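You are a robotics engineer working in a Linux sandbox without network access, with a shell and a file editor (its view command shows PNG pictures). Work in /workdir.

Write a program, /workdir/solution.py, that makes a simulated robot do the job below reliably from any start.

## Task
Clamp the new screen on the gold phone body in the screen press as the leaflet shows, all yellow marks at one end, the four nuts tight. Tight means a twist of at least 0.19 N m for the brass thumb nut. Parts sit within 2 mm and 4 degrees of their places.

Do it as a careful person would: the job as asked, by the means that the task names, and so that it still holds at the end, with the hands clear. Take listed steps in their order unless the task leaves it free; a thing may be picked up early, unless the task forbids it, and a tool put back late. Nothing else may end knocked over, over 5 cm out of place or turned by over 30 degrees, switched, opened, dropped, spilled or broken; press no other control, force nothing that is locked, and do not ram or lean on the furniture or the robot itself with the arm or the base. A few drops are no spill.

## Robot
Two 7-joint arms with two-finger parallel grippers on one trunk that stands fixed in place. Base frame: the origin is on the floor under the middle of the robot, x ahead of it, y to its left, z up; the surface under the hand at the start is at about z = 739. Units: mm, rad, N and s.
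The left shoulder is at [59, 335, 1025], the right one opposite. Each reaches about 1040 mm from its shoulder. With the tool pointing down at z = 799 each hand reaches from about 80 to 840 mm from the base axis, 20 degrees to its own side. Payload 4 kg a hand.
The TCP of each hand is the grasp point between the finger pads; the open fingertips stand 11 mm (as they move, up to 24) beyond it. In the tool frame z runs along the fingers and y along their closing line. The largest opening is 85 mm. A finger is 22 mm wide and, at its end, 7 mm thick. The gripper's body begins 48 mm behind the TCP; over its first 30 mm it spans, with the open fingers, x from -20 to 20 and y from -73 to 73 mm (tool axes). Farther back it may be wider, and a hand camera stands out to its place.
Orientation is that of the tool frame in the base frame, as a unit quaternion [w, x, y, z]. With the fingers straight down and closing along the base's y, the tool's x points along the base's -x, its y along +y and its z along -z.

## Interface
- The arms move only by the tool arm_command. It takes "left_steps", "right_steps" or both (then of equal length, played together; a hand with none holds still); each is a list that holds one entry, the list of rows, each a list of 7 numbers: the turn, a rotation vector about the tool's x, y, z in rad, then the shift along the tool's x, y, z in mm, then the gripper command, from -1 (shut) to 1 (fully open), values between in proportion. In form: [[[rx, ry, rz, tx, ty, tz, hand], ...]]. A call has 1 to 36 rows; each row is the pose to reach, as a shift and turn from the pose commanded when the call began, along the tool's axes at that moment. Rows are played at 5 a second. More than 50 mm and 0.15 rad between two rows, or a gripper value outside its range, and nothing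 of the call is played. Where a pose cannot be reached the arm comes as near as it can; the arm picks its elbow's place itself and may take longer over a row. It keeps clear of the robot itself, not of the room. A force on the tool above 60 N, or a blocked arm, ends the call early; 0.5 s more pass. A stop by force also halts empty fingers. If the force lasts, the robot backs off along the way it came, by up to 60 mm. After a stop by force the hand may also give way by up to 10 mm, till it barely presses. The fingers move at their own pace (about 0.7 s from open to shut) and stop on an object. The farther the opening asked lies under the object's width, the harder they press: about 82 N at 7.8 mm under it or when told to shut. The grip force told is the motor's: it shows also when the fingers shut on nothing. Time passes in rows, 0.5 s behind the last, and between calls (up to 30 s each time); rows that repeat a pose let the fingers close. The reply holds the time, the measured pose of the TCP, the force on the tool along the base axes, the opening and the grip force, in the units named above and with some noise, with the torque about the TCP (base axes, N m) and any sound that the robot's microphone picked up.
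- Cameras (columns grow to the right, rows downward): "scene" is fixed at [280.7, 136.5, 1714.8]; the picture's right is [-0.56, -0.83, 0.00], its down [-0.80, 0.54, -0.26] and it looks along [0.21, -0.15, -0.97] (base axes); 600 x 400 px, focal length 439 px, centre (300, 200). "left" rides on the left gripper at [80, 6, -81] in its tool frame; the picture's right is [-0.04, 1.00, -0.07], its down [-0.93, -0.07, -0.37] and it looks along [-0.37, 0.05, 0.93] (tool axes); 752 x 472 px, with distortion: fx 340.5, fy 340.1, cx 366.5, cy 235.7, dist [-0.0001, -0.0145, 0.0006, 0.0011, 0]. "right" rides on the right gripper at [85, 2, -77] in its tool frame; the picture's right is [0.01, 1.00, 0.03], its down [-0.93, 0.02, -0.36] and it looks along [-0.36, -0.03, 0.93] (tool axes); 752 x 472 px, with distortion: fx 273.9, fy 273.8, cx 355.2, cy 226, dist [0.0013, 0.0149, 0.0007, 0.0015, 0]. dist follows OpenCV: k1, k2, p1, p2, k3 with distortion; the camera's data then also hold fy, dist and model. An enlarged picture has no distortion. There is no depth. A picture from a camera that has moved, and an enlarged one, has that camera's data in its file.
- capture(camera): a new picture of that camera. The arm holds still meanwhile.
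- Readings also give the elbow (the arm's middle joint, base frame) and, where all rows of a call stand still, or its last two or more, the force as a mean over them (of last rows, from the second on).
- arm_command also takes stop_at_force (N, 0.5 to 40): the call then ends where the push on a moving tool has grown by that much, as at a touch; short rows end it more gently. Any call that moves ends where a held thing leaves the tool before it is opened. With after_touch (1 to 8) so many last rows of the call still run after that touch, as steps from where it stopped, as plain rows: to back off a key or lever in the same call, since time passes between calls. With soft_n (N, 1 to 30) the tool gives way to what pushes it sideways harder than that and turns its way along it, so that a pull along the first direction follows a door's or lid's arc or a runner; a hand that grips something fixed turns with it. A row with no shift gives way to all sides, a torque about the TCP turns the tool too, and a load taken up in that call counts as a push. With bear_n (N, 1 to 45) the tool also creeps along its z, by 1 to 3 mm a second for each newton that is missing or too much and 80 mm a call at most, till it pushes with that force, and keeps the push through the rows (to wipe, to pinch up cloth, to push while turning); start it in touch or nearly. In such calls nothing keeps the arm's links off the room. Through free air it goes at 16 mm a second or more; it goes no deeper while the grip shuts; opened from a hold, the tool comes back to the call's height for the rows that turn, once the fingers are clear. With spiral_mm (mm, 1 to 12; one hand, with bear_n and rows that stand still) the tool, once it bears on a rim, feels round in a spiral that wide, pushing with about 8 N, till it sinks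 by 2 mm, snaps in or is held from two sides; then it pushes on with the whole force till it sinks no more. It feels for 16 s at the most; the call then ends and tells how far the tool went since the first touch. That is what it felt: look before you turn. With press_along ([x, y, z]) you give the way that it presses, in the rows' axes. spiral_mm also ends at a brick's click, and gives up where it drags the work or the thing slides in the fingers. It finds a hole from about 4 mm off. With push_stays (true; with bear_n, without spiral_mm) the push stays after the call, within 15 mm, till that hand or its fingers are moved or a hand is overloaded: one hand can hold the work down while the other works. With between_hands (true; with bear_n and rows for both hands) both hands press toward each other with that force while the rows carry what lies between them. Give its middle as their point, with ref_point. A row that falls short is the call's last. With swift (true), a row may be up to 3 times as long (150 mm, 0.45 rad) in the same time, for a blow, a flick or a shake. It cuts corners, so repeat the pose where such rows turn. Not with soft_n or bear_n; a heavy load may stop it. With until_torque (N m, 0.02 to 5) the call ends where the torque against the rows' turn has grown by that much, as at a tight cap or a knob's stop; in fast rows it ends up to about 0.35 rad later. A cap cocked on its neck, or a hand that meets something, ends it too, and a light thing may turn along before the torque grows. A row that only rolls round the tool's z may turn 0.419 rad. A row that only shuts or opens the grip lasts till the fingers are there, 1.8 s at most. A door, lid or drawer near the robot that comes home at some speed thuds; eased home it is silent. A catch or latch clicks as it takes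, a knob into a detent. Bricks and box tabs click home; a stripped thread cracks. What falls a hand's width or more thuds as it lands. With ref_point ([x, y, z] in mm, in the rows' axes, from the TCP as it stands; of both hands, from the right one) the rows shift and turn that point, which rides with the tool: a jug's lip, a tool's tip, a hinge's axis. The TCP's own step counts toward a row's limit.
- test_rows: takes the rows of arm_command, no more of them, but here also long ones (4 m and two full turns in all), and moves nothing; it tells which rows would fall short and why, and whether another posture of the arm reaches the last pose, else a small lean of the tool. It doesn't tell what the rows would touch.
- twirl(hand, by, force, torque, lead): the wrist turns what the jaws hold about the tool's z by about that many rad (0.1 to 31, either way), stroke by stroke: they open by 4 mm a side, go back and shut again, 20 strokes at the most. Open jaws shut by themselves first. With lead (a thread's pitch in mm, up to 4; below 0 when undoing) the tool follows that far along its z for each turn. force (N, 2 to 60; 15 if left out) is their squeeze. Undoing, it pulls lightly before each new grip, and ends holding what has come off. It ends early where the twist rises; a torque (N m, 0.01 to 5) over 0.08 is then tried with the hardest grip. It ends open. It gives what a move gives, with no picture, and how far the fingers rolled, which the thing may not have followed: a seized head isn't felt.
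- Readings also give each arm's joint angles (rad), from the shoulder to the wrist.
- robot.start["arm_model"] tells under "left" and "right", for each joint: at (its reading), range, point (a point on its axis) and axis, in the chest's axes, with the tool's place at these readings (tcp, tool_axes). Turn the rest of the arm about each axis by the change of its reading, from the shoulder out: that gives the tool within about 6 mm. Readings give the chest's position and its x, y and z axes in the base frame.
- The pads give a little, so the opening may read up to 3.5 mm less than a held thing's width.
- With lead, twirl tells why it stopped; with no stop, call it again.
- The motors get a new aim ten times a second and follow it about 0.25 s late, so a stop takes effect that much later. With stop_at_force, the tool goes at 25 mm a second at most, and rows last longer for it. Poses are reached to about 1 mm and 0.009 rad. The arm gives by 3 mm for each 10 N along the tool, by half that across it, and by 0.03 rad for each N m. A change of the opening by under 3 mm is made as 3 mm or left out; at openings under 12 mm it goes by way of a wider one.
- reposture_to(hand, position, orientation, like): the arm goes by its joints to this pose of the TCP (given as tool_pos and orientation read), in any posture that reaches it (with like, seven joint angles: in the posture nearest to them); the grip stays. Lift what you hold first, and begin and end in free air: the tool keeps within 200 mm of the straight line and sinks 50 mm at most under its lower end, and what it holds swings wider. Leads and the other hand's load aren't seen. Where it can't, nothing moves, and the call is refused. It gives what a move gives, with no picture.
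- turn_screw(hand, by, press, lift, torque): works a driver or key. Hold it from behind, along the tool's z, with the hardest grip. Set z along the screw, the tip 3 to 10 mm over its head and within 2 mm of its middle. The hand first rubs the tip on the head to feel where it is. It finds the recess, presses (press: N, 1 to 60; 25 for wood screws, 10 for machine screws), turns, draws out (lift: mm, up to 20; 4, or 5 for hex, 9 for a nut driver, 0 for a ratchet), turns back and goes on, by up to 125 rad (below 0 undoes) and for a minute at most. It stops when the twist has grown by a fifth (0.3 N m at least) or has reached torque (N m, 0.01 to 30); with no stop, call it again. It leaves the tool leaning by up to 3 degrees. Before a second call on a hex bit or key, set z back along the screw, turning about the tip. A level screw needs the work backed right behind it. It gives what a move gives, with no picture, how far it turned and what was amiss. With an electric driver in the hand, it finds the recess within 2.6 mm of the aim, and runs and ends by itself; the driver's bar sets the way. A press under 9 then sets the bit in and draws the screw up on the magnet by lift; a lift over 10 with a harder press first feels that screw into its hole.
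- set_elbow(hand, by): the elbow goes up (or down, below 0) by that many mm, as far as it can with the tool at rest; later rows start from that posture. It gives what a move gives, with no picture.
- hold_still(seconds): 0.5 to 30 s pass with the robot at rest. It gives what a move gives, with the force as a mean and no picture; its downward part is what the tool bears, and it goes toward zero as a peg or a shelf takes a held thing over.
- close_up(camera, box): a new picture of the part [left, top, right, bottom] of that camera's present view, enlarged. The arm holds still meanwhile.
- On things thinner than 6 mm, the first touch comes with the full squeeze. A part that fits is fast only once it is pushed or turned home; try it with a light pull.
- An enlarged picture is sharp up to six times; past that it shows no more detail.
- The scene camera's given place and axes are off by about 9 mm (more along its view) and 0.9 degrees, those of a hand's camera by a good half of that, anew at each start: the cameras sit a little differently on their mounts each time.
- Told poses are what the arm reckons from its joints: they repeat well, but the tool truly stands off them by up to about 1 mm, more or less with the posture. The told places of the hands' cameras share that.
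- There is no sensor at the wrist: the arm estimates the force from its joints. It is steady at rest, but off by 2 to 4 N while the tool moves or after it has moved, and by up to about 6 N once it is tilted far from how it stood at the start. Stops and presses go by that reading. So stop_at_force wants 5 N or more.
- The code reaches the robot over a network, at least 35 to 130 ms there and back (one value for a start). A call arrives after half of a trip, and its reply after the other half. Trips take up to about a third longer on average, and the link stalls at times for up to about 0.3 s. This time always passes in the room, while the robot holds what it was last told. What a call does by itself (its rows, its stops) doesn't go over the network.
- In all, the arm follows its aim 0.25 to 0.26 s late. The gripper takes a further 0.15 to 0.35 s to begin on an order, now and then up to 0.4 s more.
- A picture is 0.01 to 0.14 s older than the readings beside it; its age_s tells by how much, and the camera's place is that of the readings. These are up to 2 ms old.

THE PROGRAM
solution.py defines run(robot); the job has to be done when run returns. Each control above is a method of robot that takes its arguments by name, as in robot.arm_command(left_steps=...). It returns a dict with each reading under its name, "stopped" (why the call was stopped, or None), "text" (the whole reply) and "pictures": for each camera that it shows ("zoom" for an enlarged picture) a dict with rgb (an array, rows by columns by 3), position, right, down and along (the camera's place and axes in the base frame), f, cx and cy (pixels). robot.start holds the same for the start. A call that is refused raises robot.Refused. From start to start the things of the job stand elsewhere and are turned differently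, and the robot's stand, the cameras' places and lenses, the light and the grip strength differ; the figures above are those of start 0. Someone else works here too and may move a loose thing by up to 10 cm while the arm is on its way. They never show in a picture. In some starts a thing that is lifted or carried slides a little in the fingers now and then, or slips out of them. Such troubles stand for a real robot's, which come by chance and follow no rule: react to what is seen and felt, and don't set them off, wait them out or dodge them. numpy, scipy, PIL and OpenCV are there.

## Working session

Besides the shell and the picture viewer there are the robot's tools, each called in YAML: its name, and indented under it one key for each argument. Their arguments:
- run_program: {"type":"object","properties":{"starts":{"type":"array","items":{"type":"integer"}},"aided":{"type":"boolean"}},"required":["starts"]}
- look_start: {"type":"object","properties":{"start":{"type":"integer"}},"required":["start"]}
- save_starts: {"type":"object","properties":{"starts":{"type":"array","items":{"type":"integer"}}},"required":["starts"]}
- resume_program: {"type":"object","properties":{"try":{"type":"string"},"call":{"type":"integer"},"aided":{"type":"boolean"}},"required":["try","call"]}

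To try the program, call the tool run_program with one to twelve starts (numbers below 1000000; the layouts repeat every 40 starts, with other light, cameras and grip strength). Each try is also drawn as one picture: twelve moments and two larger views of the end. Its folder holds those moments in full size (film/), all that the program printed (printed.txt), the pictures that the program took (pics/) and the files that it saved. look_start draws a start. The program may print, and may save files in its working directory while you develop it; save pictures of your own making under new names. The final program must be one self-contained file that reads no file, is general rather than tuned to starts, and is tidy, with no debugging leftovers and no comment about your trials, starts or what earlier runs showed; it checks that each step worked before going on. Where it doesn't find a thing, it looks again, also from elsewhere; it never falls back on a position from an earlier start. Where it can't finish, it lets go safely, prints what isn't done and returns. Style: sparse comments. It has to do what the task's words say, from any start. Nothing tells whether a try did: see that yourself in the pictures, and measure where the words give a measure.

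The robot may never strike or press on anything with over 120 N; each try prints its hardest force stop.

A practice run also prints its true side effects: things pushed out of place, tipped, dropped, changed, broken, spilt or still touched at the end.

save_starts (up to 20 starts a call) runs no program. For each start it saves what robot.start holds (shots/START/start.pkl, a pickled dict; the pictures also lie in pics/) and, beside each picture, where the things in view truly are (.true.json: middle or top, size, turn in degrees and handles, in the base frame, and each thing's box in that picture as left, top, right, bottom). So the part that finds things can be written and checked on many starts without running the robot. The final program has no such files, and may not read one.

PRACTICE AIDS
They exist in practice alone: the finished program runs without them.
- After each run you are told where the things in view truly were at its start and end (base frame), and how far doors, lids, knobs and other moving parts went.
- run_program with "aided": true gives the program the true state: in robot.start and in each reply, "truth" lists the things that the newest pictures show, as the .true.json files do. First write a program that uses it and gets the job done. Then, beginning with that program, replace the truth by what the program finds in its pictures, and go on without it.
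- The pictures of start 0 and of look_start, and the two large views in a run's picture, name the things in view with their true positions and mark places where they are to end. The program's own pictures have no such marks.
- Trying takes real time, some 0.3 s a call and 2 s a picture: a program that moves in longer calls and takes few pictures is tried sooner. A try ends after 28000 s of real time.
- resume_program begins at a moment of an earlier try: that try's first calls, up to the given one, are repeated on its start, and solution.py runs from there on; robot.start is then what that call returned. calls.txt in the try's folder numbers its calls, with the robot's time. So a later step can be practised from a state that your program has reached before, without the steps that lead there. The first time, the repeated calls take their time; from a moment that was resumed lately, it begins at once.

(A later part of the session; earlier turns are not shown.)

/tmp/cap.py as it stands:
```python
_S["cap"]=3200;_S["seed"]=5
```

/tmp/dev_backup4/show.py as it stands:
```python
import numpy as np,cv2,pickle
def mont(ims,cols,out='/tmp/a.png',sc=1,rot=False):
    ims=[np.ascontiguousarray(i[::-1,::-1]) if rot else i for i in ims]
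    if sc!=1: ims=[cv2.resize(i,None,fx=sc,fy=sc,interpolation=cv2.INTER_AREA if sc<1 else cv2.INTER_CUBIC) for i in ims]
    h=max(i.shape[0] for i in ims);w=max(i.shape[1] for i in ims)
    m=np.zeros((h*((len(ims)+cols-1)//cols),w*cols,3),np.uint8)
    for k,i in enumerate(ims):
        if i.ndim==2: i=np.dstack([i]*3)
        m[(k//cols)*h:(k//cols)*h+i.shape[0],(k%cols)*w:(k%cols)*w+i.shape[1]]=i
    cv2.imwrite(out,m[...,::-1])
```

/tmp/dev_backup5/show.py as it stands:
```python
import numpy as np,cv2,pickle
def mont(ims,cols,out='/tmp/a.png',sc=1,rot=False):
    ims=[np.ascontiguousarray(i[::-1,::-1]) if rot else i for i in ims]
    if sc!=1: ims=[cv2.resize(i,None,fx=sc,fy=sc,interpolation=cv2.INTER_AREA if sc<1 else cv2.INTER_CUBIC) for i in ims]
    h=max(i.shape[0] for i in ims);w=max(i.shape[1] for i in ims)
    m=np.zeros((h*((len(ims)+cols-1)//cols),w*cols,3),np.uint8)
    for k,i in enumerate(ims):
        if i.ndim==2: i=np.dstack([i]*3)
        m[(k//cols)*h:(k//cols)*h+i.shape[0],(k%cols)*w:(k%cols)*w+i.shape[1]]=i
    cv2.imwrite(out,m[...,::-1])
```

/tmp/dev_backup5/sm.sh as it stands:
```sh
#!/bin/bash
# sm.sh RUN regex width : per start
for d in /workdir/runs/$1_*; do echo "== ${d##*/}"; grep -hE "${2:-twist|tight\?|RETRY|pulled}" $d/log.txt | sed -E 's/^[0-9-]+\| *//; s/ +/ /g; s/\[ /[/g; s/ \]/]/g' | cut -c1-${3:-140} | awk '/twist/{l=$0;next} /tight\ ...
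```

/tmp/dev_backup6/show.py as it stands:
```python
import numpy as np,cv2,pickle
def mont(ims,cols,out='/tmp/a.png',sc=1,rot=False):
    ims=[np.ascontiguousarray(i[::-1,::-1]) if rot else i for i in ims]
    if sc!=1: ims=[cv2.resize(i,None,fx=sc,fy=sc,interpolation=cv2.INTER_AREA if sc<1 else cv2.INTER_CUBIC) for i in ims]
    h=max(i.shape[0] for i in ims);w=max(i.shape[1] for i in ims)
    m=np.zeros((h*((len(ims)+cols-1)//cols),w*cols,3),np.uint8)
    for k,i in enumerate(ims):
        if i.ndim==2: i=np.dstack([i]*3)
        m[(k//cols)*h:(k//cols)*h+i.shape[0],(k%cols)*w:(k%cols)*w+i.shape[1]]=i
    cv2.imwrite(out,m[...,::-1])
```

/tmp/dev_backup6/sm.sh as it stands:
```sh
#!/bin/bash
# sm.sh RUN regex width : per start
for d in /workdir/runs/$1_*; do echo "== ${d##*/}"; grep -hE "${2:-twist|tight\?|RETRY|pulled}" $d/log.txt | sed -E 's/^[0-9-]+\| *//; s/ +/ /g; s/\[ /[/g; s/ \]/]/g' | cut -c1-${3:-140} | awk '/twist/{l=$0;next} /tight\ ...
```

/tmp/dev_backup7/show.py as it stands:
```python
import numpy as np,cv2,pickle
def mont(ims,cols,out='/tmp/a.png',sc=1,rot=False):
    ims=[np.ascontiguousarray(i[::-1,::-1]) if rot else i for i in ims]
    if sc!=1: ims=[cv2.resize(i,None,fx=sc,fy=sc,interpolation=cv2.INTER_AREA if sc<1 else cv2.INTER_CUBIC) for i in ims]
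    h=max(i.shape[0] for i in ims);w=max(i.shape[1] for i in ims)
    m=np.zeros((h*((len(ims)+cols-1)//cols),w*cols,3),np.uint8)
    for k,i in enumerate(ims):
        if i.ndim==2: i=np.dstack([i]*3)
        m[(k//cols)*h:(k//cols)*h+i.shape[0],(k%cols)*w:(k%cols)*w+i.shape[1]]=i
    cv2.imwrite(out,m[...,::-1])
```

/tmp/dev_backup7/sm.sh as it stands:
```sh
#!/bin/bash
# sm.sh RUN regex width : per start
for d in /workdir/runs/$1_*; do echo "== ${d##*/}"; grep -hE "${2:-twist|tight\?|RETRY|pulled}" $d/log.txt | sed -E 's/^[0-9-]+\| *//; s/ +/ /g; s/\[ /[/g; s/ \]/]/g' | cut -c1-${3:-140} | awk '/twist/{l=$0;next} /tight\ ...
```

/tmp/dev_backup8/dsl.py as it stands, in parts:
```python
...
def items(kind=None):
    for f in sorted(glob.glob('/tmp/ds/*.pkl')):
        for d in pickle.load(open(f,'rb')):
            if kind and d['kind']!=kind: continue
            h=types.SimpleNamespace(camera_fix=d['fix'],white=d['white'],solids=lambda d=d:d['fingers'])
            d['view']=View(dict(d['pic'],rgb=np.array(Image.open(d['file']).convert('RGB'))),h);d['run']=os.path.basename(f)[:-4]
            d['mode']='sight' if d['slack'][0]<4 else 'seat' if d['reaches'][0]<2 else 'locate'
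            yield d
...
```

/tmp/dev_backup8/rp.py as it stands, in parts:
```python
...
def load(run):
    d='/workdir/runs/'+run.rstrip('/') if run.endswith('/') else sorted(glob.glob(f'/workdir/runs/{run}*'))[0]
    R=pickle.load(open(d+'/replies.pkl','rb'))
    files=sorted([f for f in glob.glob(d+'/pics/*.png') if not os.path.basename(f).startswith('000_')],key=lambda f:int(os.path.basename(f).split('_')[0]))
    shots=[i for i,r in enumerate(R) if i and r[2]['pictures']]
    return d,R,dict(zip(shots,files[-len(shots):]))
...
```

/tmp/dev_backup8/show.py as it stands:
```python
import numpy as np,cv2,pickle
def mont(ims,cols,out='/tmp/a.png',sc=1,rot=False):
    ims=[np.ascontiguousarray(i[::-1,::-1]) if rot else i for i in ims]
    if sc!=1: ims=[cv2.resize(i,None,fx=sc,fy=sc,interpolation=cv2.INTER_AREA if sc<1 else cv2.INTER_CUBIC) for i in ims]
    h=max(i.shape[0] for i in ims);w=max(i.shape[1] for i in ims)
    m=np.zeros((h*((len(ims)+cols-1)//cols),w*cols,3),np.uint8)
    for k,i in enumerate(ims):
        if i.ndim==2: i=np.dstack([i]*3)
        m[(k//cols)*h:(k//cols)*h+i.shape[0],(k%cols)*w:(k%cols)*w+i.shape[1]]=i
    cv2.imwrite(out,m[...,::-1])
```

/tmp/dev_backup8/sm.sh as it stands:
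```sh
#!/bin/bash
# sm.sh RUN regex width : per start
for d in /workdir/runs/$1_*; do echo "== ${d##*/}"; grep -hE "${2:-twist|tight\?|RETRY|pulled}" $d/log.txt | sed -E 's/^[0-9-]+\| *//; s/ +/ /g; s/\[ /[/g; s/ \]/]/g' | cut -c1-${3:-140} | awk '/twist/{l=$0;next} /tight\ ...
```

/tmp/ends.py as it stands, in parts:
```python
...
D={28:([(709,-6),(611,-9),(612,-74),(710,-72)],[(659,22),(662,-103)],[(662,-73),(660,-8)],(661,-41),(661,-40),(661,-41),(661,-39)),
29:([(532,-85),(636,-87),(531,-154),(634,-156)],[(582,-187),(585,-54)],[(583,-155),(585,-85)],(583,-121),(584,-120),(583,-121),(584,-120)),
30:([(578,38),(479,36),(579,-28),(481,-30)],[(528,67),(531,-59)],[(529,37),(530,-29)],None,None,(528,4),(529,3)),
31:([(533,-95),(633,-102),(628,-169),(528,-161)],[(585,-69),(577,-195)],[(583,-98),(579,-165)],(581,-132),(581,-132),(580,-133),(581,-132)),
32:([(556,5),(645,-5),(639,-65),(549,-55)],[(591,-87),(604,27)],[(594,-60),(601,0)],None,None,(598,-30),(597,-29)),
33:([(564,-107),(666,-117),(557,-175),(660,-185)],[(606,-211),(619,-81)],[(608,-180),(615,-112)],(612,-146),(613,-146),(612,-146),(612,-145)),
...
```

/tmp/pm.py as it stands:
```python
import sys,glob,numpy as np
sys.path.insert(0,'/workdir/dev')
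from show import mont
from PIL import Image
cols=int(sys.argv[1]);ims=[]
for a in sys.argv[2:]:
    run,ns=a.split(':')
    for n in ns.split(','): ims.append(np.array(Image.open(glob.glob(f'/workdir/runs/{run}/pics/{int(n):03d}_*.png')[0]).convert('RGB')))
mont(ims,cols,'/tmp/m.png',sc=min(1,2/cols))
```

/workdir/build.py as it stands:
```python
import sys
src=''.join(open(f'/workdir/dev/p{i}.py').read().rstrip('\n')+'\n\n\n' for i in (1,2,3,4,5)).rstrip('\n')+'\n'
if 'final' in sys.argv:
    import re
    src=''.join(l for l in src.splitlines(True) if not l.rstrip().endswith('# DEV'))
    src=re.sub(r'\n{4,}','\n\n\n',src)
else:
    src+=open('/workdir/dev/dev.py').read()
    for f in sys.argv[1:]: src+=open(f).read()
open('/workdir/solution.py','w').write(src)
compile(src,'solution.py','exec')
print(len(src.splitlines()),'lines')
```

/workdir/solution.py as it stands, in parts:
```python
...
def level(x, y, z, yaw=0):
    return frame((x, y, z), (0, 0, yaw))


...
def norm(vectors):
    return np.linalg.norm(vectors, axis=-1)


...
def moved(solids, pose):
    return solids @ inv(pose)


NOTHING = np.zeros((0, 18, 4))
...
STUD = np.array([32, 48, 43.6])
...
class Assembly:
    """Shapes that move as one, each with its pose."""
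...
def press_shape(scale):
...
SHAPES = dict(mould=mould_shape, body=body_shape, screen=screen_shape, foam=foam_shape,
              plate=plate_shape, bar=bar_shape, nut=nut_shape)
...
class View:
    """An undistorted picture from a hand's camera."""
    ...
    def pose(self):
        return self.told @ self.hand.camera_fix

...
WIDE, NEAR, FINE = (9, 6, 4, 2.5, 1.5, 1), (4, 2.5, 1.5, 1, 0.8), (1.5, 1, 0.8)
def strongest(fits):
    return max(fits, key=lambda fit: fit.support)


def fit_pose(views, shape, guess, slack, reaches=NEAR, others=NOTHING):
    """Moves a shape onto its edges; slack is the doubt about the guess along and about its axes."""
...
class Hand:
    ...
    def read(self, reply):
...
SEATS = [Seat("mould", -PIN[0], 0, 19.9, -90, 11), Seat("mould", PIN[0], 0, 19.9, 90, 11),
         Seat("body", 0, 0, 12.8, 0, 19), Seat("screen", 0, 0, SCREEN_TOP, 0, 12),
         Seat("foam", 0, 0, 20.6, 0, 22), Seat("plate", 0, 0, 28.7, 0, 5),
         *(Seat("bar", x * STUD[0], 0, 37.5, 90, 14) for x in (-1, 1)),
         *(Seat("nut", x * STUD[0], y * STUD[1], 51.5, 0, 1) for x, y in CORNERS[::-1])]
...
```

View /tmp/m.png

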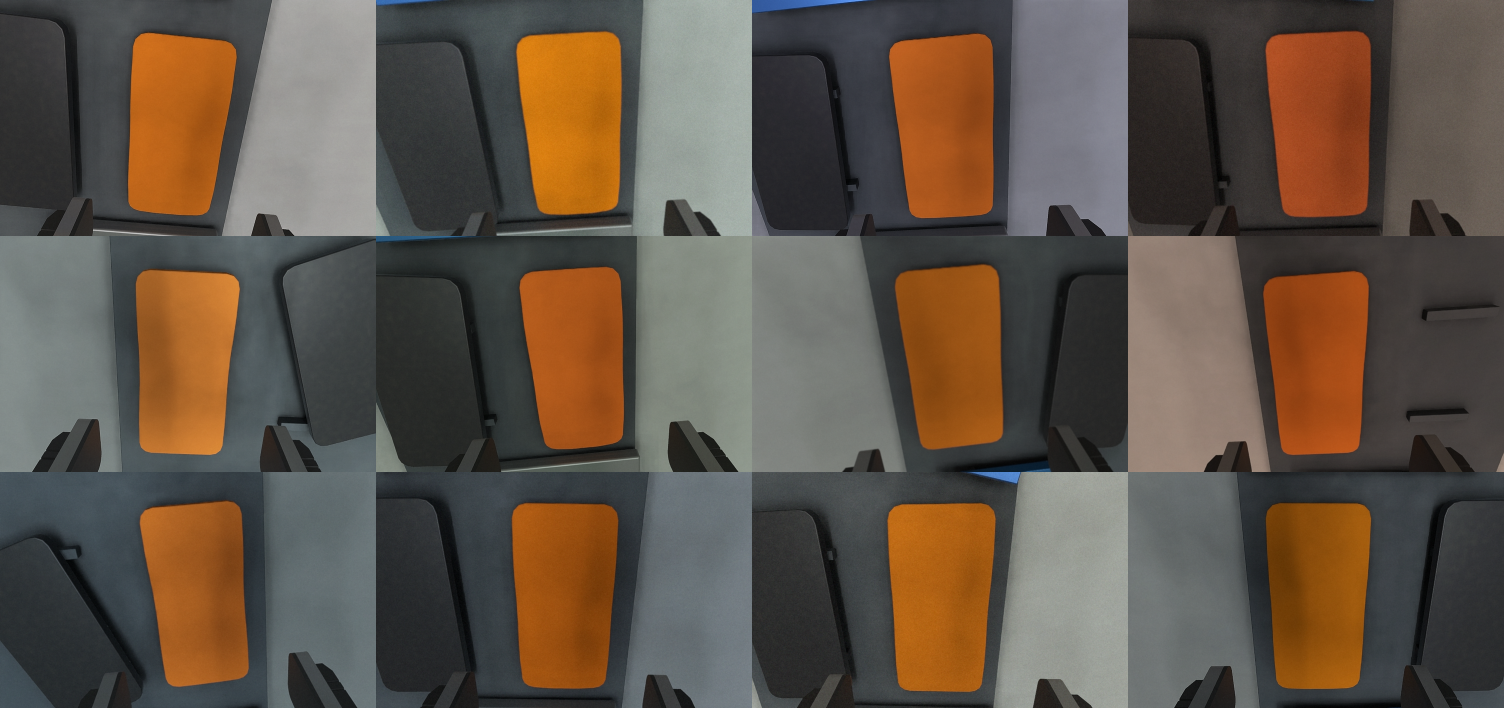

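```bash
cd /workdir && python /tmp/pm.py 4 031_start28:101,134 031_start29:135,152 031_start30:99,117 031_start31:147,177 031_start32:114,132 031_start33:104,144 031_start34:138,154 031_start35:101,120 031_start36:99,117 031_start37:99,115 031_start38:102,120 031_start39:102,118
```

```text
(no output)
```

View /tmp/m.png

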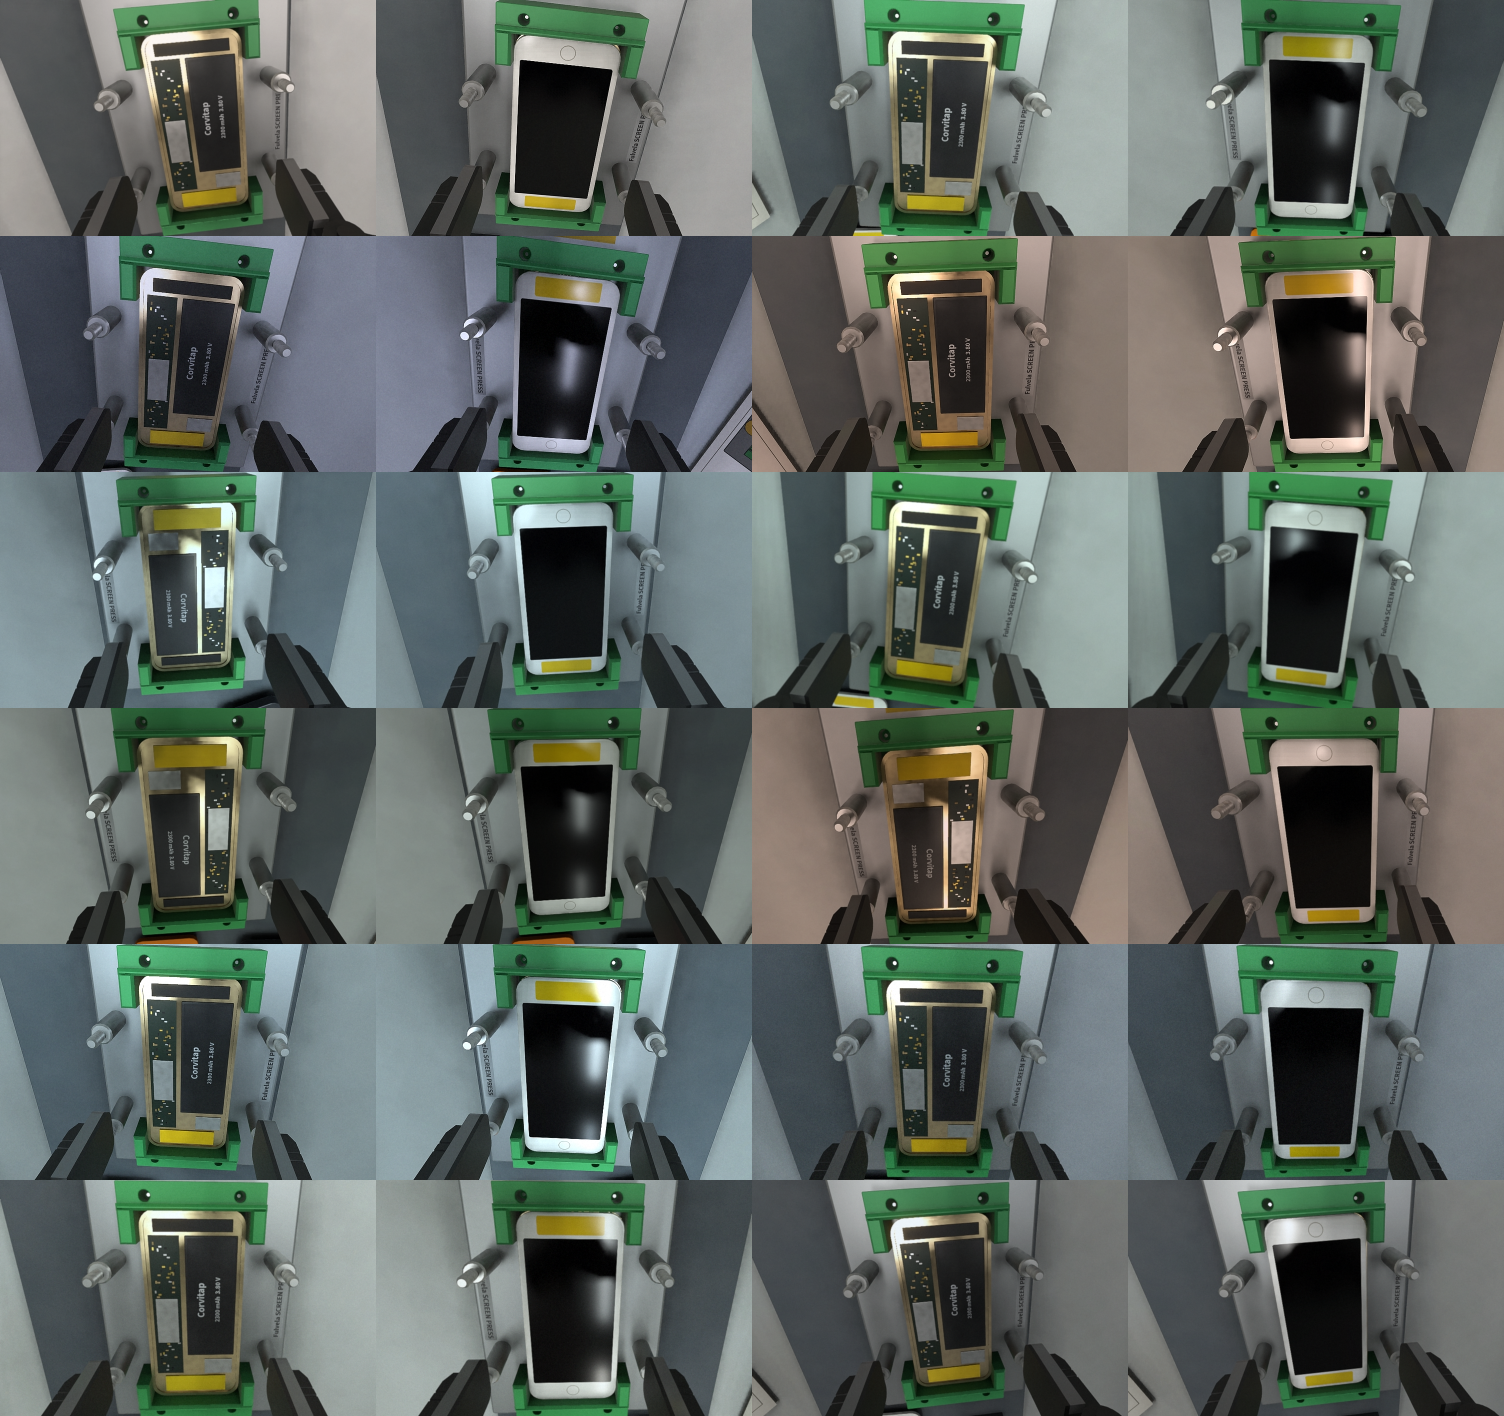

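```bash
cd /workdir && python /tmp/pm.py 3 031_start39:136,144,153,155,160,175,192,203,250,306,361,417
```

```text
(no output)
```

View /tmp/m.png

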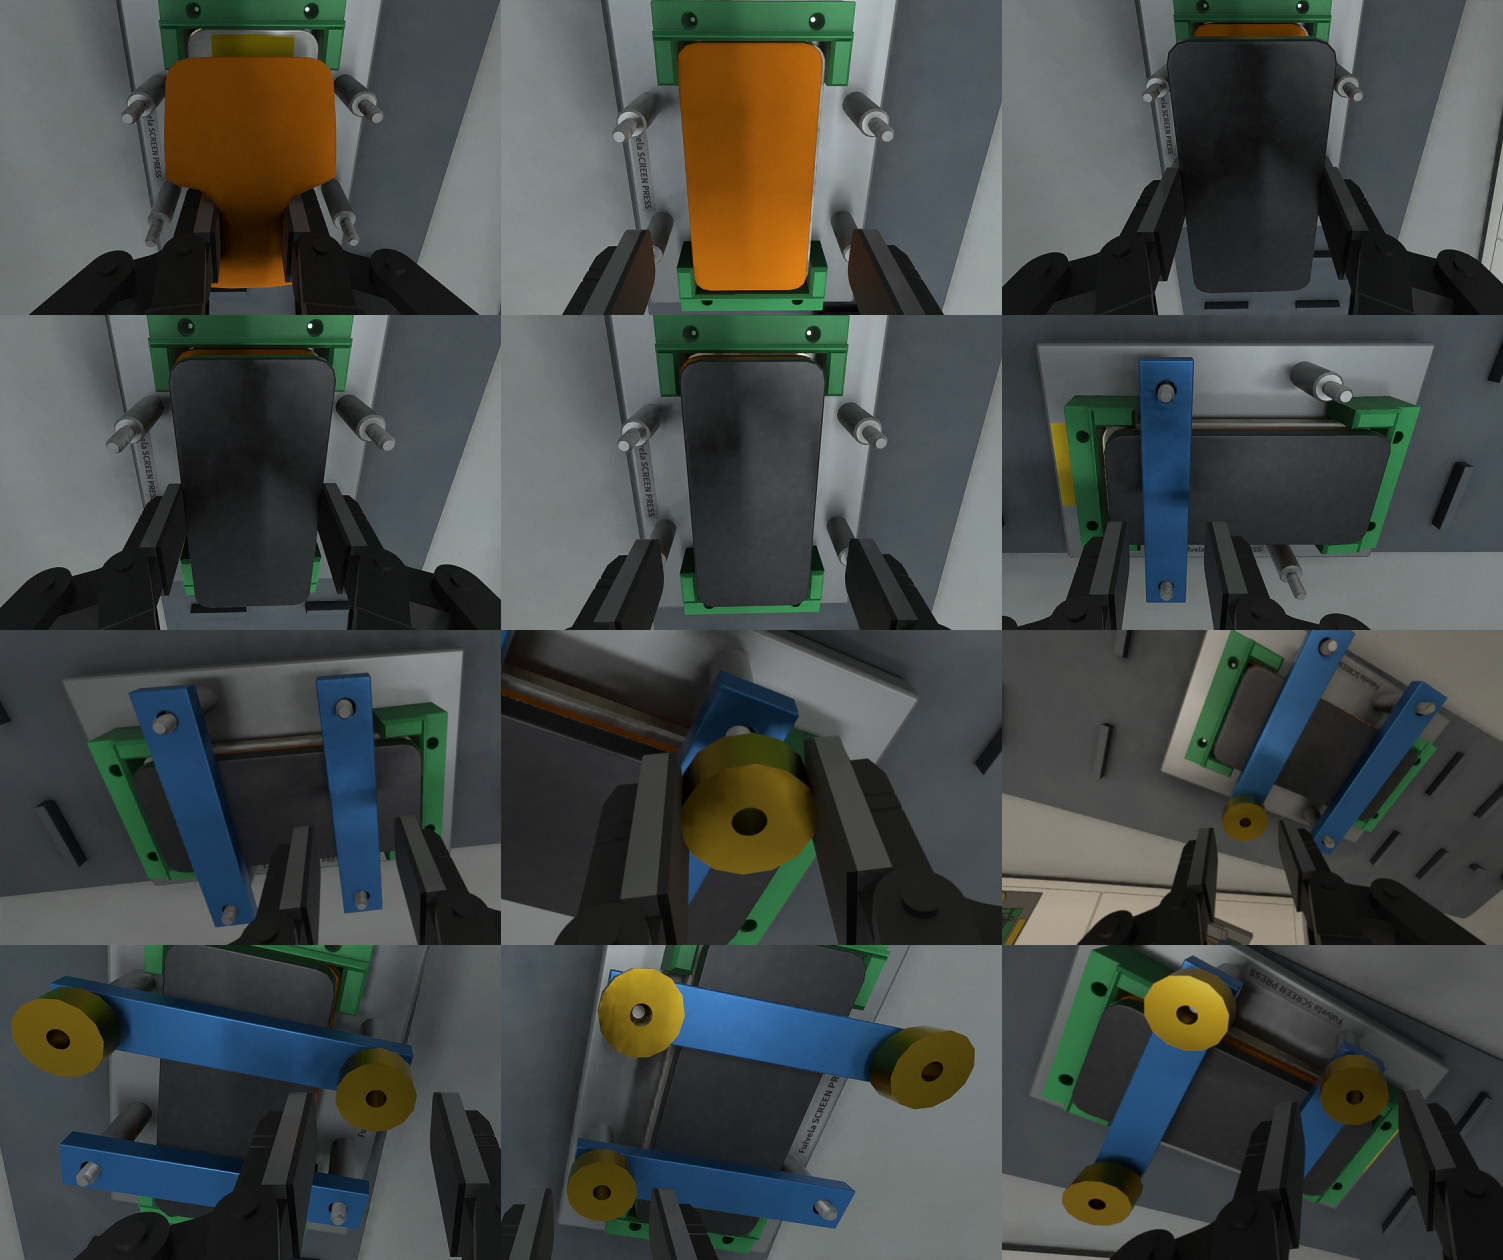

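```bash
cd /workdir && cat runs/031_start39/pics/144_zoom.json; echo; cat > /tmp/meas.py <<'E'
import json,glob,numpy as np,sys
from PIL import Image
np.set_printoptions(precision=2,suppress=True,linewidth=200)
G={'__name__':'s'};exec(open('/workdir/runs/031_start39/solution.py').read(),G);globals().update({k:v for k,v in G.items() if not k.startswith('__')})
class H:
    camera_fix=np.eye(4)
    def solids(s): return NOTHING
def view(run,n):
    f=glob.glob(f'/workdir/runs/{run}/pics/{n:03d}_*.png')[0];p=json.load(open(f[:-3]+'json'));p['rgb']=np.array(Image.open(f).convert('RGB'));return View(p,H())
exec(open('/tmp/ends.py').read().split('A={')[0])
np.set_printoptions(precision=2)
# start: foam pic, plate pic, press x,y, mid z, yaw
P={28:(158,173,660,-42,770,-88),29:(177,192,583,-121,771,-91),30:(143,175,529,3,769,-89),31:(202,217,581,-132,782,-94),32:(157,186,597,-31,779,-96),33:(169,184,612,-145,785,-96),34:(178,193,637,-74,771,-89),35:(145,162,542,-123,779,-92),36:(142,172,584,-22,778,-85),37:(141,157,589,-120,784,-94),38:(145,161,646,0,769,-91),39:(144,160,525,-40,779,-90)}
for s,(a,b,x,y,z,yaw) in P.items():
    n=np.array(D[s][0],float);c=n.mean(0);sc=norm(n-c).mean()/norm(STUD[:2])
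    sh={k:f(sc) for k,f in SHAPES.items()};ps=press_shape(sc)
    pl=[level(*sc*np.array(q[1:4]),q.yaw) for q in SEATS]
    out=[]
    for pic,k in((a,4),(b,5)):
        v=view('031_start%d'%s,pic);g=level(x,y,z-15.3*sc,yaw)
        asm=Assembly([(ps,np.eye(4)),*[(sh[SEATS[i].kind],pl[i]) for i in range(k+1)]])
        f=strongest(fit_pose([v],asm,g@level(dx,dy,0),(8,8,8,.5,.5,2),WIDE) for dx in(-4,0,4) for dy in(-4,0,4))
        asm2=Assembly(asm.members[:3]);o=np.concatenate([moved(sh[SEATS[i].kind].solids,f.pose@pl[i]) for i in range(2,k+1)])
        f=fit_pose([v],asm2,f.pose,(2,2,2,.3,.3,1),FINE,o)
        o=np.concatenate([moved(m.solids,f.pose@p) for m,p in asm.members[:3]])
        shape=sh[SEATS[k].kind];shape.give=0
        q=fit_pose([v],shape,f.pose@pl[k],(3,3,.5,.5,.5,2),NEAR,o)
        e=(q.pose-f.pose@pl[k])[:3,3]
        out.append('%s %.2f %.2f seen %s true %s'%(SEATS[k].kind,f.support,q.support,e,np.array(D[s][k+1])-c))
    print(s,'%.3f'%sc,*out,sep=' | ')
E
python /tmp/meas.py
```

```text
{"position": [527.8, 40.4, 929.6], "right": [0.9998, -0.0027, 0.0166], "down": [-0.0093, -0.9149, 0.4037], "along": [0.0141, -0.4038, -0.9148], "f": 543.7, "cx": 377.3, "cy": 236.3, "age_s": 0.042}
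28 | 1.022 | foam 0.85 1.00 seen [-0.02 -0.86  0.44] true [ 0.5  -0.75] | plate 0.82 0.95 seen [0.34 0.37 0.94] true [0.5  1.25]
29 | 1.078 | foam 0.73 0.97 seen [-0.92 -0.58  0.2 ] true [-0.25 -0.5 ] | plate 0.70 0.91 seen [ 0.98 -0.62  0.61] true [0.75 0.5 ]
30 | 1.028 | foam 0.80 1.00 seen [0.18 0.3  0.35] true [-1.25  0.  ] | plate 0.84 0.88 seen [-0.28 -0.26  0.68] true [-0.25 -1.  ]
31 | 1.044 | foam 0.80 0.97 seen [-0.64 -0.66  0.53] true [-0.5  -1.25] | plate 0.78 0.89 seen [-0.09  0.32  0.89] true [ 0.5  -0.25]
32 | 0.940 | foam 0.83 1.00 seen [ 0.32 -0.54  0.46] true [0.75 0.  ] | plate 0.80 0.91 seen [0.11 0.19 0.69] true [-0.25  1.  ]
33 | 1.071 | foam 0.84 0.96 seen [-0.57  0.06  0.3 ] true [0.25 0.  ] | plate 0.76 0.90 seen [-0.12 -0.57  1.15] true [0.25 1.  ]
34 | 0.993 | foam 0.77 0.97 seen [ 0.81 -0.57  0.12] true [ 1.5 -0.5] | plate 0.76 0.78 seen [-0.44  0.33  0.71] true [ 0.5 -0.5]
35 | 1.044 | foam 0.84 0.99 seen [-0.31 -0.04  0.48] true [0. 1.] | plate 0.73 0.84 seen [-0.28  0.02  0.88] true [0. 1.]
36 | 0.963 | foam 0.78 1.00 seen [-0.01 -0.65  0.23] true [ 0.5  -0.75] | plate 0.76 0.95 seen [0.01 0.24 0.64] true [0.5  0.25]
37 | 1.018 | foam 0.65 0.99 seen [-0.16 -0.47  0.36] true [-0.25 -0.5 ] | plate 0.71 0.94 seen [ 0.39 -0.64  0.85] true [ 0.75 -0.5 ]
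38 | 1.069 | foam 0.81 0.99 seen [0.04 0.76 0.48] true [0.25 0.25] | plate 0.72 0.84 seen [0.97 0.01 0.76] true [ 1.25 -0.75]
39 | 1.018 | foam 0.83 0.86 seen [-1.2   0.42  0.53] true [-2.  -0.5] | plate 0.84 0.97 seen [0.08 0.66 1.2 ] true [ 0.  -1.5]
```

```bash
cd /workdir && python - <<'E'
import json,glob,numpy as np
np.set_printoptions(precision=2,suppress=True,linewidth=200)
S={}
for s in range(20):
    d={}
    for f in glob.glob(f'shots/{s}/**/*.true.json',recursive=True):
        t=json.load(open(f)); t=t if isinstance(t,list) else t.get('things',t)
        for x in t: d[x['name']]=x['size']
    S[s]=d
names=['screen press','gold phone body','new white screen','orange foam pad','black pressure plate','blue clamp bar']
for s,d in S.items(): print(s,*[d.get(n) for n in names])
ok=[d for d in S.values() if all(n in d for n in names)]
sc=np.array([(max(d[names[0]][:2])+min(d[names[0]][:2])+max(d[names[5]][:2]))/(184+124+118) for d in ok])
for n in names: print(n,(np.array([sorted(d[n][:2])[::-1]+[d[n][2]] for d in ok])/sc[:,None]).mean(0))
exec(open('/tmp/ends.py').read().split('A={')[0])
P={28:173,29:192,30:175,31:217,32:186,33:184,34:193,35:162,36:172,37:157,38:161,39:160}
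for s,n in P.items():
    c=np.mean(D[s][0],0);p=json.load(open(glob.glob(f'runs/031_start{s}/pics/{n}_*.json')[0]))
    print(s,np.array(p['position'][:2])-c,p['position'][2],np.array(D[s][6])-c)
E
```

```text
0 [184.0, 124.0, 57.0] [124.0, 58.0, 7.0] [124.0, 58.0, 3.0] [123.0, 57.0, 5.0] [123.0, 57.0, 8.0] [20.0, 118.0, 8.0]
1 [198.0, 133.0, 61.0] [133.0, 62.0, 8.0] [133.0, 62.0, 3.0] [132.0, 61.0, 5.0] [132.0, 61.0, 9.0] [21.0, 127.0, 9.0]
2 [195.0, 131.0, 60.0] [131.0, 61.0, 8.0] [131.0, 61.0, 3.0] [130.0, 60.0, 5.0] [130.0, 60.0, 8.0] [21.0, 125.0, 8.0]
3 [192.0, 129.0, 59.0] [129.0, 60.0, 8.0] [129.0, 60.0, 3.0] [128.0, 59.0, 5.0] [128.0, 59.0, 8.0] [21.0, 123.0, 8.0]
4 [182.0, 122.0, 56.0] [122.0, 57.0, 7.0] [122.0, 57.0, 3.0] [121.0, 56.0, 5.0] [121.0, 56.0, 8.0] [20.0, 116.0, 8.0]
5 [186.0, 125.0, 57.0] [125.0, 59.0, 8.0] [125.0, 59.0, 3.0] [124.0, 57.0, 5.0] [124.0, 57.0, 8.0] [20.0, 119.0, 8.0]
6 [187.0, 126.0, 58.0] [126.0, 59.0, 8.0] [126.0, 59.0, 3.0] [125.0, 58.0, 5.0] [125.0, 58.0, 8.0] [20.0, 120.0, 8.0]
7 [172.0, 116.0, 53.0] [116.0, 54.0, 7.0] [116.0, 54.0, 3.0] [115.0, 53.0, 5.0] [115.0, 53.0, 7.0] [19.0, 110.0, 7.0]
8 [176.0, 118.0, 54.0] [118.0, 55.0, 7.0] [118.0, 55.0, 3.0] [117.0, 54.0, 5.0] [117.0, 54.0, 8.0] [19.0, 113.0, 8.0]
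9 [198.0, 134.0, 61.0] [134.0, 63.0, 8.0] [134.0, 63.0, 3.0] [133.0, 61.0, 5.0] [133.0, 61.0, 9.0] [22.0, 127.0, 9.0]
10 [182.0, 122.0, 56.0] [122.0, 57.0, 7.0] [122.0, 57.0, 3.0] [121.0, 56.0, 5.0] [121.0, 56.0, 8.0] [20.0, 116.0, 8.0]
11 [181.0, 122.0, 56.0] [122.0, 57.0, 7.0] [122.0, 57.0, 3.0] [121.0, 56.0, 5.0] [121.0, 56.0, 8.0] [20.0, 116.0, 8.0]
12 [171.0, 116.0, 53.0] [116.0, 54.0, 7.0] [116.0, 54.0, 3.0] [115.0, 53.0, 5.0] [115.0, 53.0, 7.0] [19.0, 110.0, 7.0]
13 [190.0, 128.0, 59.0] [128.0, 60.0, 8.0] [128.0, 60.0, 3.0] [127.0, 59.0, 5.0] [127.0, 59.0, 8.0] [21.0, 122.0, 8.0]
14 None [120.0, 56.0, 7.0] [120.0, 56.0, 3.0] [119.0, 55.0, 5.0] [119.0, 55.0, 8.0] [19.0, 114.0, 8.0]
15 [173.0, 117.0, 53.0] [117.0, 55.0, 7.0] [117.0, 55.0, 3.0] [116.0, 54.0, 5.0] [116.0, 54.0, 8.0] [19.0, 111.0, 8.0]
16 [174.0, 117.0, 54.0] [117.0, 55.0, 7.0] [117.0, 55.0, 3.0] [116.0, 54.0, 5.0] [116.0, 54.0, 8.0] [19.0, 112.0, 8.0]
17 [174.0, 117.0, 54.0] [117.0, 55.0, 7.0] [117.0, 55.0, 3.0] [116.0, 54.0, 5.0] [116.0, 54.0, 8.0] [19.0, 112.0, 8.0]
18 [180.0, 121.0, 56.0] [121.0, 57.0, 7.0] [121.0, 57.0, 3.0] [120.0, 56.0, 5.0] [120.0, 56.0, 8.0] [20.0, 115.0, 8.0]
19 [175.0, 118.0, 54.0] [118.0, 55.0, 7.0] [118.0, 55.0, 3.0] [117.0, 54.0, 5.0] [117.0, 54.0, 8.0] [19.0, 112.0, 8.0]
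screen press [184.09 123.93  56.82]
gold phone body [123.93  57.99   7.42]
new white screen [123.93  57.99   3.03]
orange foam pad [122.92  56.87   5.05]
black pressure plate [122.92  56.87   8.07]
blue clamp bar [117.99  20.11   8.07]
28 [  6.8 -84.3] 917.5 [0.5 1.2]
29 [ -2.1 -83.7] 923.1 [0.8 0.5]
30 [  3.1 -78.1] 920.4 [-0.2 -1. ]
31 [ -3.7 -82.1] 936.0 [ 0.5 -0.2]
32 [ 1.1 79.9] 925.6 [-0.2  1. ]
33 [ -5.2 -76.1] 938.8 [0.2 1. ]
34 [-4.8 82.8] 922.0 [ 0.5 -0.5]
35 [-11.2 -76.6] 928.6 [0. 1.]
36 [  1.7 -81.8] 926.4 [0.5 0.2]
37 [ -5.6 -84.1] 931.6 [ 0.8 -0.5]
38 [  4.  -73.5] 918.4 [ 1.2 -0.8]
39 [ 3.1 78.1] 930.6 [ 0.  -1.5]
```

```bash
cd /workdir && python - <<'E'
import glob,os
for s in (37,31,33,38,28,39):
    calls=[l.split() for l in open(f'runs/031_start{s}/calls.txt')]
    t=[float(c[1]) for c in calls]
    shots=[i for i,c in enumerate(calls) if c[3]!='arm_command']
    for a,b in zip(shots,shots[1:]):
        if b-a>(60 if s!=39 else 30): print(s,a+1,b+1,' '.join('%.1f'%(t[i]-t[i-1]) for i in range(a+1,b)),'\n')
E
cat dev/nt.sh
```

```text
37 282 385 2.1 5.0 1.3 0.8 1.8 1.1 1.4 5.0 0.8 1.2 6.2 1.3 1.0 1.0 1.0 0.9 1.0 1.0 1.5 1.4 5.0 0.8 1.1 5.9 1.2 5.0 0.8 1.9 1.3 1.3 1.0 1.0 0.9 1.0 1.0 1.0 1.0 1.0 0.9 1.0 1.0 1.2 1.4 3.0 1.9 5.7 2.0 5.1 0.9 1.4 5.6 1.2 1.0 1.0 1.0 1.0 1.1 1.4 4.9 1.3 5.3 1.2 5.8 0.8 2.0 5.8 1.2 5.0 0.7 1.4 5.4 1.3 5.0 0.9 1.4 5.4 1.0 5.0 0.8 1.9 6.2 1.5 5.0 0.8 1.4 5.0 1.2 5.1 0.9 1.2 5.6 1.2 1.4 5.0 0.9 2.0 0.9 1.3 1.0 0.9 1.2 1.6 

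31 341 414 2.0 5.0 1.1 0.8 1.8 1.1 1.4 4.9 0.8 1.1 5.0 1.1 5.0 0.8 1.2 6.9 1.2 5.1 0.9 1.1 6.9 2.2 5.2 0.7 1.2 6.9 1.2 4.9 1.0 1.2 6.9 1.2 5.7 0.7 1.1 7.3 1.3 4.9 0.8 1.3 5.8 1.1 5.0 0.9 1.1 6.9 1.3 5.0 0.9 1.3 7.0 1.1 5.0 0.9 1.1 5.8 1.1 4.9 0.8 1.3 4.5 1.3 1.7 0.9 0.9 1.0 1.7 0.9 1.0 0.9 1.9 1.5 

33 284 359 2.1 4.4 0.8 2.0 1.2 1.5 4.2 2.0 4.2 1.2 4.5 1.4 4.1 1.2 4.3 1.4 4.0 1.2 4.3 1.2 4.0 1.2 4.2 1.9 4.1 1.2 4.2 1.4 4.0 1.3 4.2 2.1 4.0 1.3 4.2 1.4 4.7 1.2 4.3 1.4 4.6 1.2 4.2 1.4 4.1 1.5 4.2 2.0 4.0 2.0 4.3 2.3 4.4 1.2 5.0 1.9 4.2 2.0 4.5 1.4 4.0 1.1 4.2 1.4 4.8 2.0 4.2 1.4 1.5 1.3 1.0 1.1 1.1 1.6 

38 277 344 2.0 6.6 2.0 0.8 1.8 1.2 1.3 5.1 1.9 3.1 0.8 1.0 1.0 0.9 1.0 1.5 1.4 2.2 2.1 8.4 1.2 5.7 1.6 6.3 1.9 6.0 1.9 1.3 0.8 0.9 1.0 1.0 1.0 1.1 1.4 1.6 1.8 6.2 1.2 5.8 1.4 5.4 1.2 5.8 2.0 5.4 1.0 5.7 2.0 1.0 0.8 1.0 0.9 1.0 1.0 1.1 1.4 1.2 1.9 6.7 0.8 1.0 1.0 1.1 1.1 1.6 

28 308 371 1.8 5.0 0.7 1.9 1.2 1.4 4.3 1.2 4.3 1.0 4.6 1.7 6.0 1.2 4.5 1.4 4.8 1.1 4.6 1.9 4.8 1.1 4.6 1.8 6.8 1.1 4.6 1.3 4.8 1.2 4.5 1.2 4.4 1.1 4.6 1.1 4.4 1.2 4.5 1.7 5.5 1.2 4.6 1.1 5.2 1.2 4.5 1.2 4.3 1.0 4.6 1.3 6.4 1.6 4.9 1.1 1.9 1.3 0.9 1.0 1.1 1.6 

39 170 211 2.1 5.5 2.0 0.8 1.8 1.3 1.4 5.3 2.3 5.5 1.5 5.8 2.1 5.6 1.2 5.8 1.8 6.1 1.3 5.8 1.4 5.5 1.3 5.7 2.7 5.5 2.0 5.8 1.9 5.5 1.3 5.9 1.9 4.9 1.3 1.0 1.1 1.1 1.2 1.7 

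39 222 262 2.3 5.1 2.0 0.8 1.5 1.1 1.4 5.0 2.0 5.6 2.0 5.3 1.9 4.9 1.2 5.1 2.2 5.6 2.0 5.2 1.9 4.9 1.2 5.1 2.0 5.0 1.3 5.1 1.7 5.0 1.5 5.1 1.8 4.4 1.3 1.8 1.1 2.4 1.6 

39 272 313 2.1 5.1 2.0 0.9 1.7 1.2 1.5 5.6 1.7 5.2 1.1 5.5 1.8 7.4 1.3 5.5 1.9 5.3 1.6 5.6 1.9 5.3 1.3 5.4 2.0 6.7 2.0 5.7 1.3 5.3 1.2 5.5 2.0 4.7 1.3 1.1 1.0 1.0 1.3 1.6 

39 324 365 2.0 5.1 2.0 0.9 1.6 1.6 1.5 4.8 1.2 5.9 2.0 5.2 1.4 5.9 2.0 5.3 1.4 5.0 1.5 5.2 1.3 5.6 1.3 5.3 1.2 5.1 1.2 5.3 1.4 7.6 1.2 5.3 1.4 4.4 1.3 1.1 1.0 1.0 2.1 1.7 

#!/bin/bash
/workdir/dev/sm.sh $1 'twist|tight\?' 260 | sed -E 's/twist \[.*\] \[(.*)\]/\1/' | awk '/==/{print;next}{print $(NF-4),"b"$(NF-2),int($NF)" |"}' | paste -sd' ' | sed 's/== /\n/g'
```

```bash
cd /workdir && cp solution.py /tmp/final_031.py && python build.py /tmp/cap.py
```

```text
1742 lines
```

run_program:
  starts: [39,34]
  aided: true

```text
start 39: the program ran to its end; ended at 881 s after 389 calls; force stops 0; side effects: none; picture: runs/032_start39/film.png
truly, at the start (base frame, mm): green mould end middle [643.0, 19.0, 762.0], turned -6.0 degrees; blue clamp bar middle [541.0, 226.0, 761.0], turned 90.0 degrees; green mould end middle [618.0, -88.0, 762.0], turned 1.0 degrees; blue clamp bar middle [531.0, -304.0, 761.0], turned 92.0 degrees; gold phone body middle [501.0, 132.0, 761.0], turned 90.0 degrees; new white screen middle [594.0, 130.0, 759.0], turned -93.0 degrees; orange foam pad middle [500.0, -212.0, 758.0], turned -90.0 degrees; black pressure plate middle [596.0, -210.0, 761.0], turned 90.0 degrees; brass thumb nut middle [525.0, 264.0, 757.0], turned 162.0 degrees; brass thumb nut middle [568.0, 283.0, 757.0], turned 134.0 degrees; brass thumb nut middle [494.0, -350.0, 757.0], turned -134.0 degrees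; brass thumb nut middle [567.0, -345.0, 757.0], turned 1.0 degrees; screen press middle [525.0, -40.0, 779.0], turned -90.0 degrees; grey job board middle [555.0, -40.0, 751.0], turned -90.0 degrees; leaflet middle [825.0, -137.0, 877.0], turned -78.0 degrees; green radio board middle [537.0, -537.0, 759.0], turned -83.0 degrees
truly, at the end (base frame, mm): green mould end middle [530.0, 23.0, 775.0], turned 85.0 degrees; blue clamp bar middle [521.0, -71.0, 797.0], turned 85.0 degrees; green mould end middle [518.0, -100.0, 775.0], turned -96.0 degrees; blue clamp bar middle [527.0, -6.0, 797.0], turned 85.0 degrees; gold phone body middle [524.0, -38.0, 773.0], turned -95.0 degrees; new white screen middle [524.0, -39.0, 778.0], turned -96.0 degrees; orange foam pad middle [523.0, -39.0, 782.0], turned -96.0 degrees; black pressure plate middle [524.0, -40.0, 789.0], turned 84.0 degrees; brass thumb nut middle [569.0, -75.0, 808.0], turned -35.0 degrees; brass thumb nut middle [478.0, -1.0, 808.0], turned -53.0 degrees; brass thumb nut middle [472.0, -66.0, 808.0], turned 123.0 degrees; brass thumb nut middle [575.0, -11.0, 808.0], turned -64.0 degrees; blue contact plate middle [464.0, -546.0, 759.0], turned -83.0 degrees; green radio board middle [537.0, -537.0, 759.0], turned -83.0 degrees; test fixture middle [498.0, -668.0, 768.0], turned -83.0 degrees; beige job board middle [521.0, -665.0, 752.0], turned -83.0 degrees
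Trying the plate again: it does not sit in its place
 389  881.2 end: real 1669 cpu 20 retries 1

start 34: the program ran to its end; ended at 864 s after 396 calls; force stops 0; side effects: none; picture: runs/032_start34/film.png
truly, at the start (base frame, mm): green mould end middle [751.0, -25.0, 754.0], turned -167.0 degrees; blue clamp bar middle [646.0, 194.0, 754.0], turned -89.0 degrees; green mould end middle [744.0, -131.0, 754.0], turned 11.0 degrees; blue clamp bar middle [658.0, -341.0, 754.0], turned -89.0 degrees; gold phone body middle [609.0, 98.0, 754.0], turned -89.0 degrees; new white screen middle [699.0, 99.0, 751.0], turned -87.0 degrees; orange foam pad middle [617.0, -247.0, 751.0], turned -89.0 degrees; black pressure plate middle [707.0, -255.0, 754.0], turned 87.0 degrees; brass thumb nut middle [626.0, 239.0, 750.0], turned -28.0 degrees; brass thumb nut middle [679.0, 254.0, 750.0], turned 82.0 degrees; brass thumb nut middle [637.0, -392.0, 750.0], turned 22.0 degrees; brass thumb nut middle [701.0, -404.0, 750.0], turned -55.0 degrees; screen press middle [637.0, -74.0, 771.0], turned -89.0 degrees; grey job board middle [666.0, -73.0, 743.0], turned -89.0 degrees; blue contact plate middle [609.0, -561.0, 754.0], turned -98.0 degrees
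truly, at the end (base frame, mm): green mould end middle [639.0, -135.0, 767.0], turned -89.0 degrees; blue clamp bar middle [639.0, -105.0, 789.0], turned -89.0 degrees; green mould end middle [636.0, -13.0, 767.0], turned 91.0 degrees; blue clamp bar middle [637.0, -41.0, 789.0], turned -89.0 degrees; gold phone body middle [637.0, -75.0, 765.0], turned -89.0 degrees; new white screen middle [637.0, -74.0, 770.0], turned -88.0 degrees; orange foam pad middle [638.0, -74.0, 774.0], turned -88.0 degrees; black pressure plate middle [637.0, -74.0, 781.0], turned 91.0 degrees; brass thumb nut middle [684.0, -41.0, 800.0], turned 32.0 degrees; brass thumb nut middle [589.0, -43.0, 800.0], turned 132.0 degrees; brass thumb nut middle [590.0, -107.0, 800.0], turned 132.0 degrees; brass thumb nut middle [686.0, -104.0, 800.0], turned 89.0 degrees; blue contact plate middle [609.0, -561.0, 754.0], turned -98.0 degrees; green radio board middle [690.0, -572.0, 753.0], turned -98.0 degrees; test fixture middle [610.0, -701.0, 763.0], turned -98.0 degrees
Trying the plate again: it does not sit in its place
Trying the nut again: the fingers did not get hold
 396  863.8 end: real 1447 cpu 47 retries 2
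```

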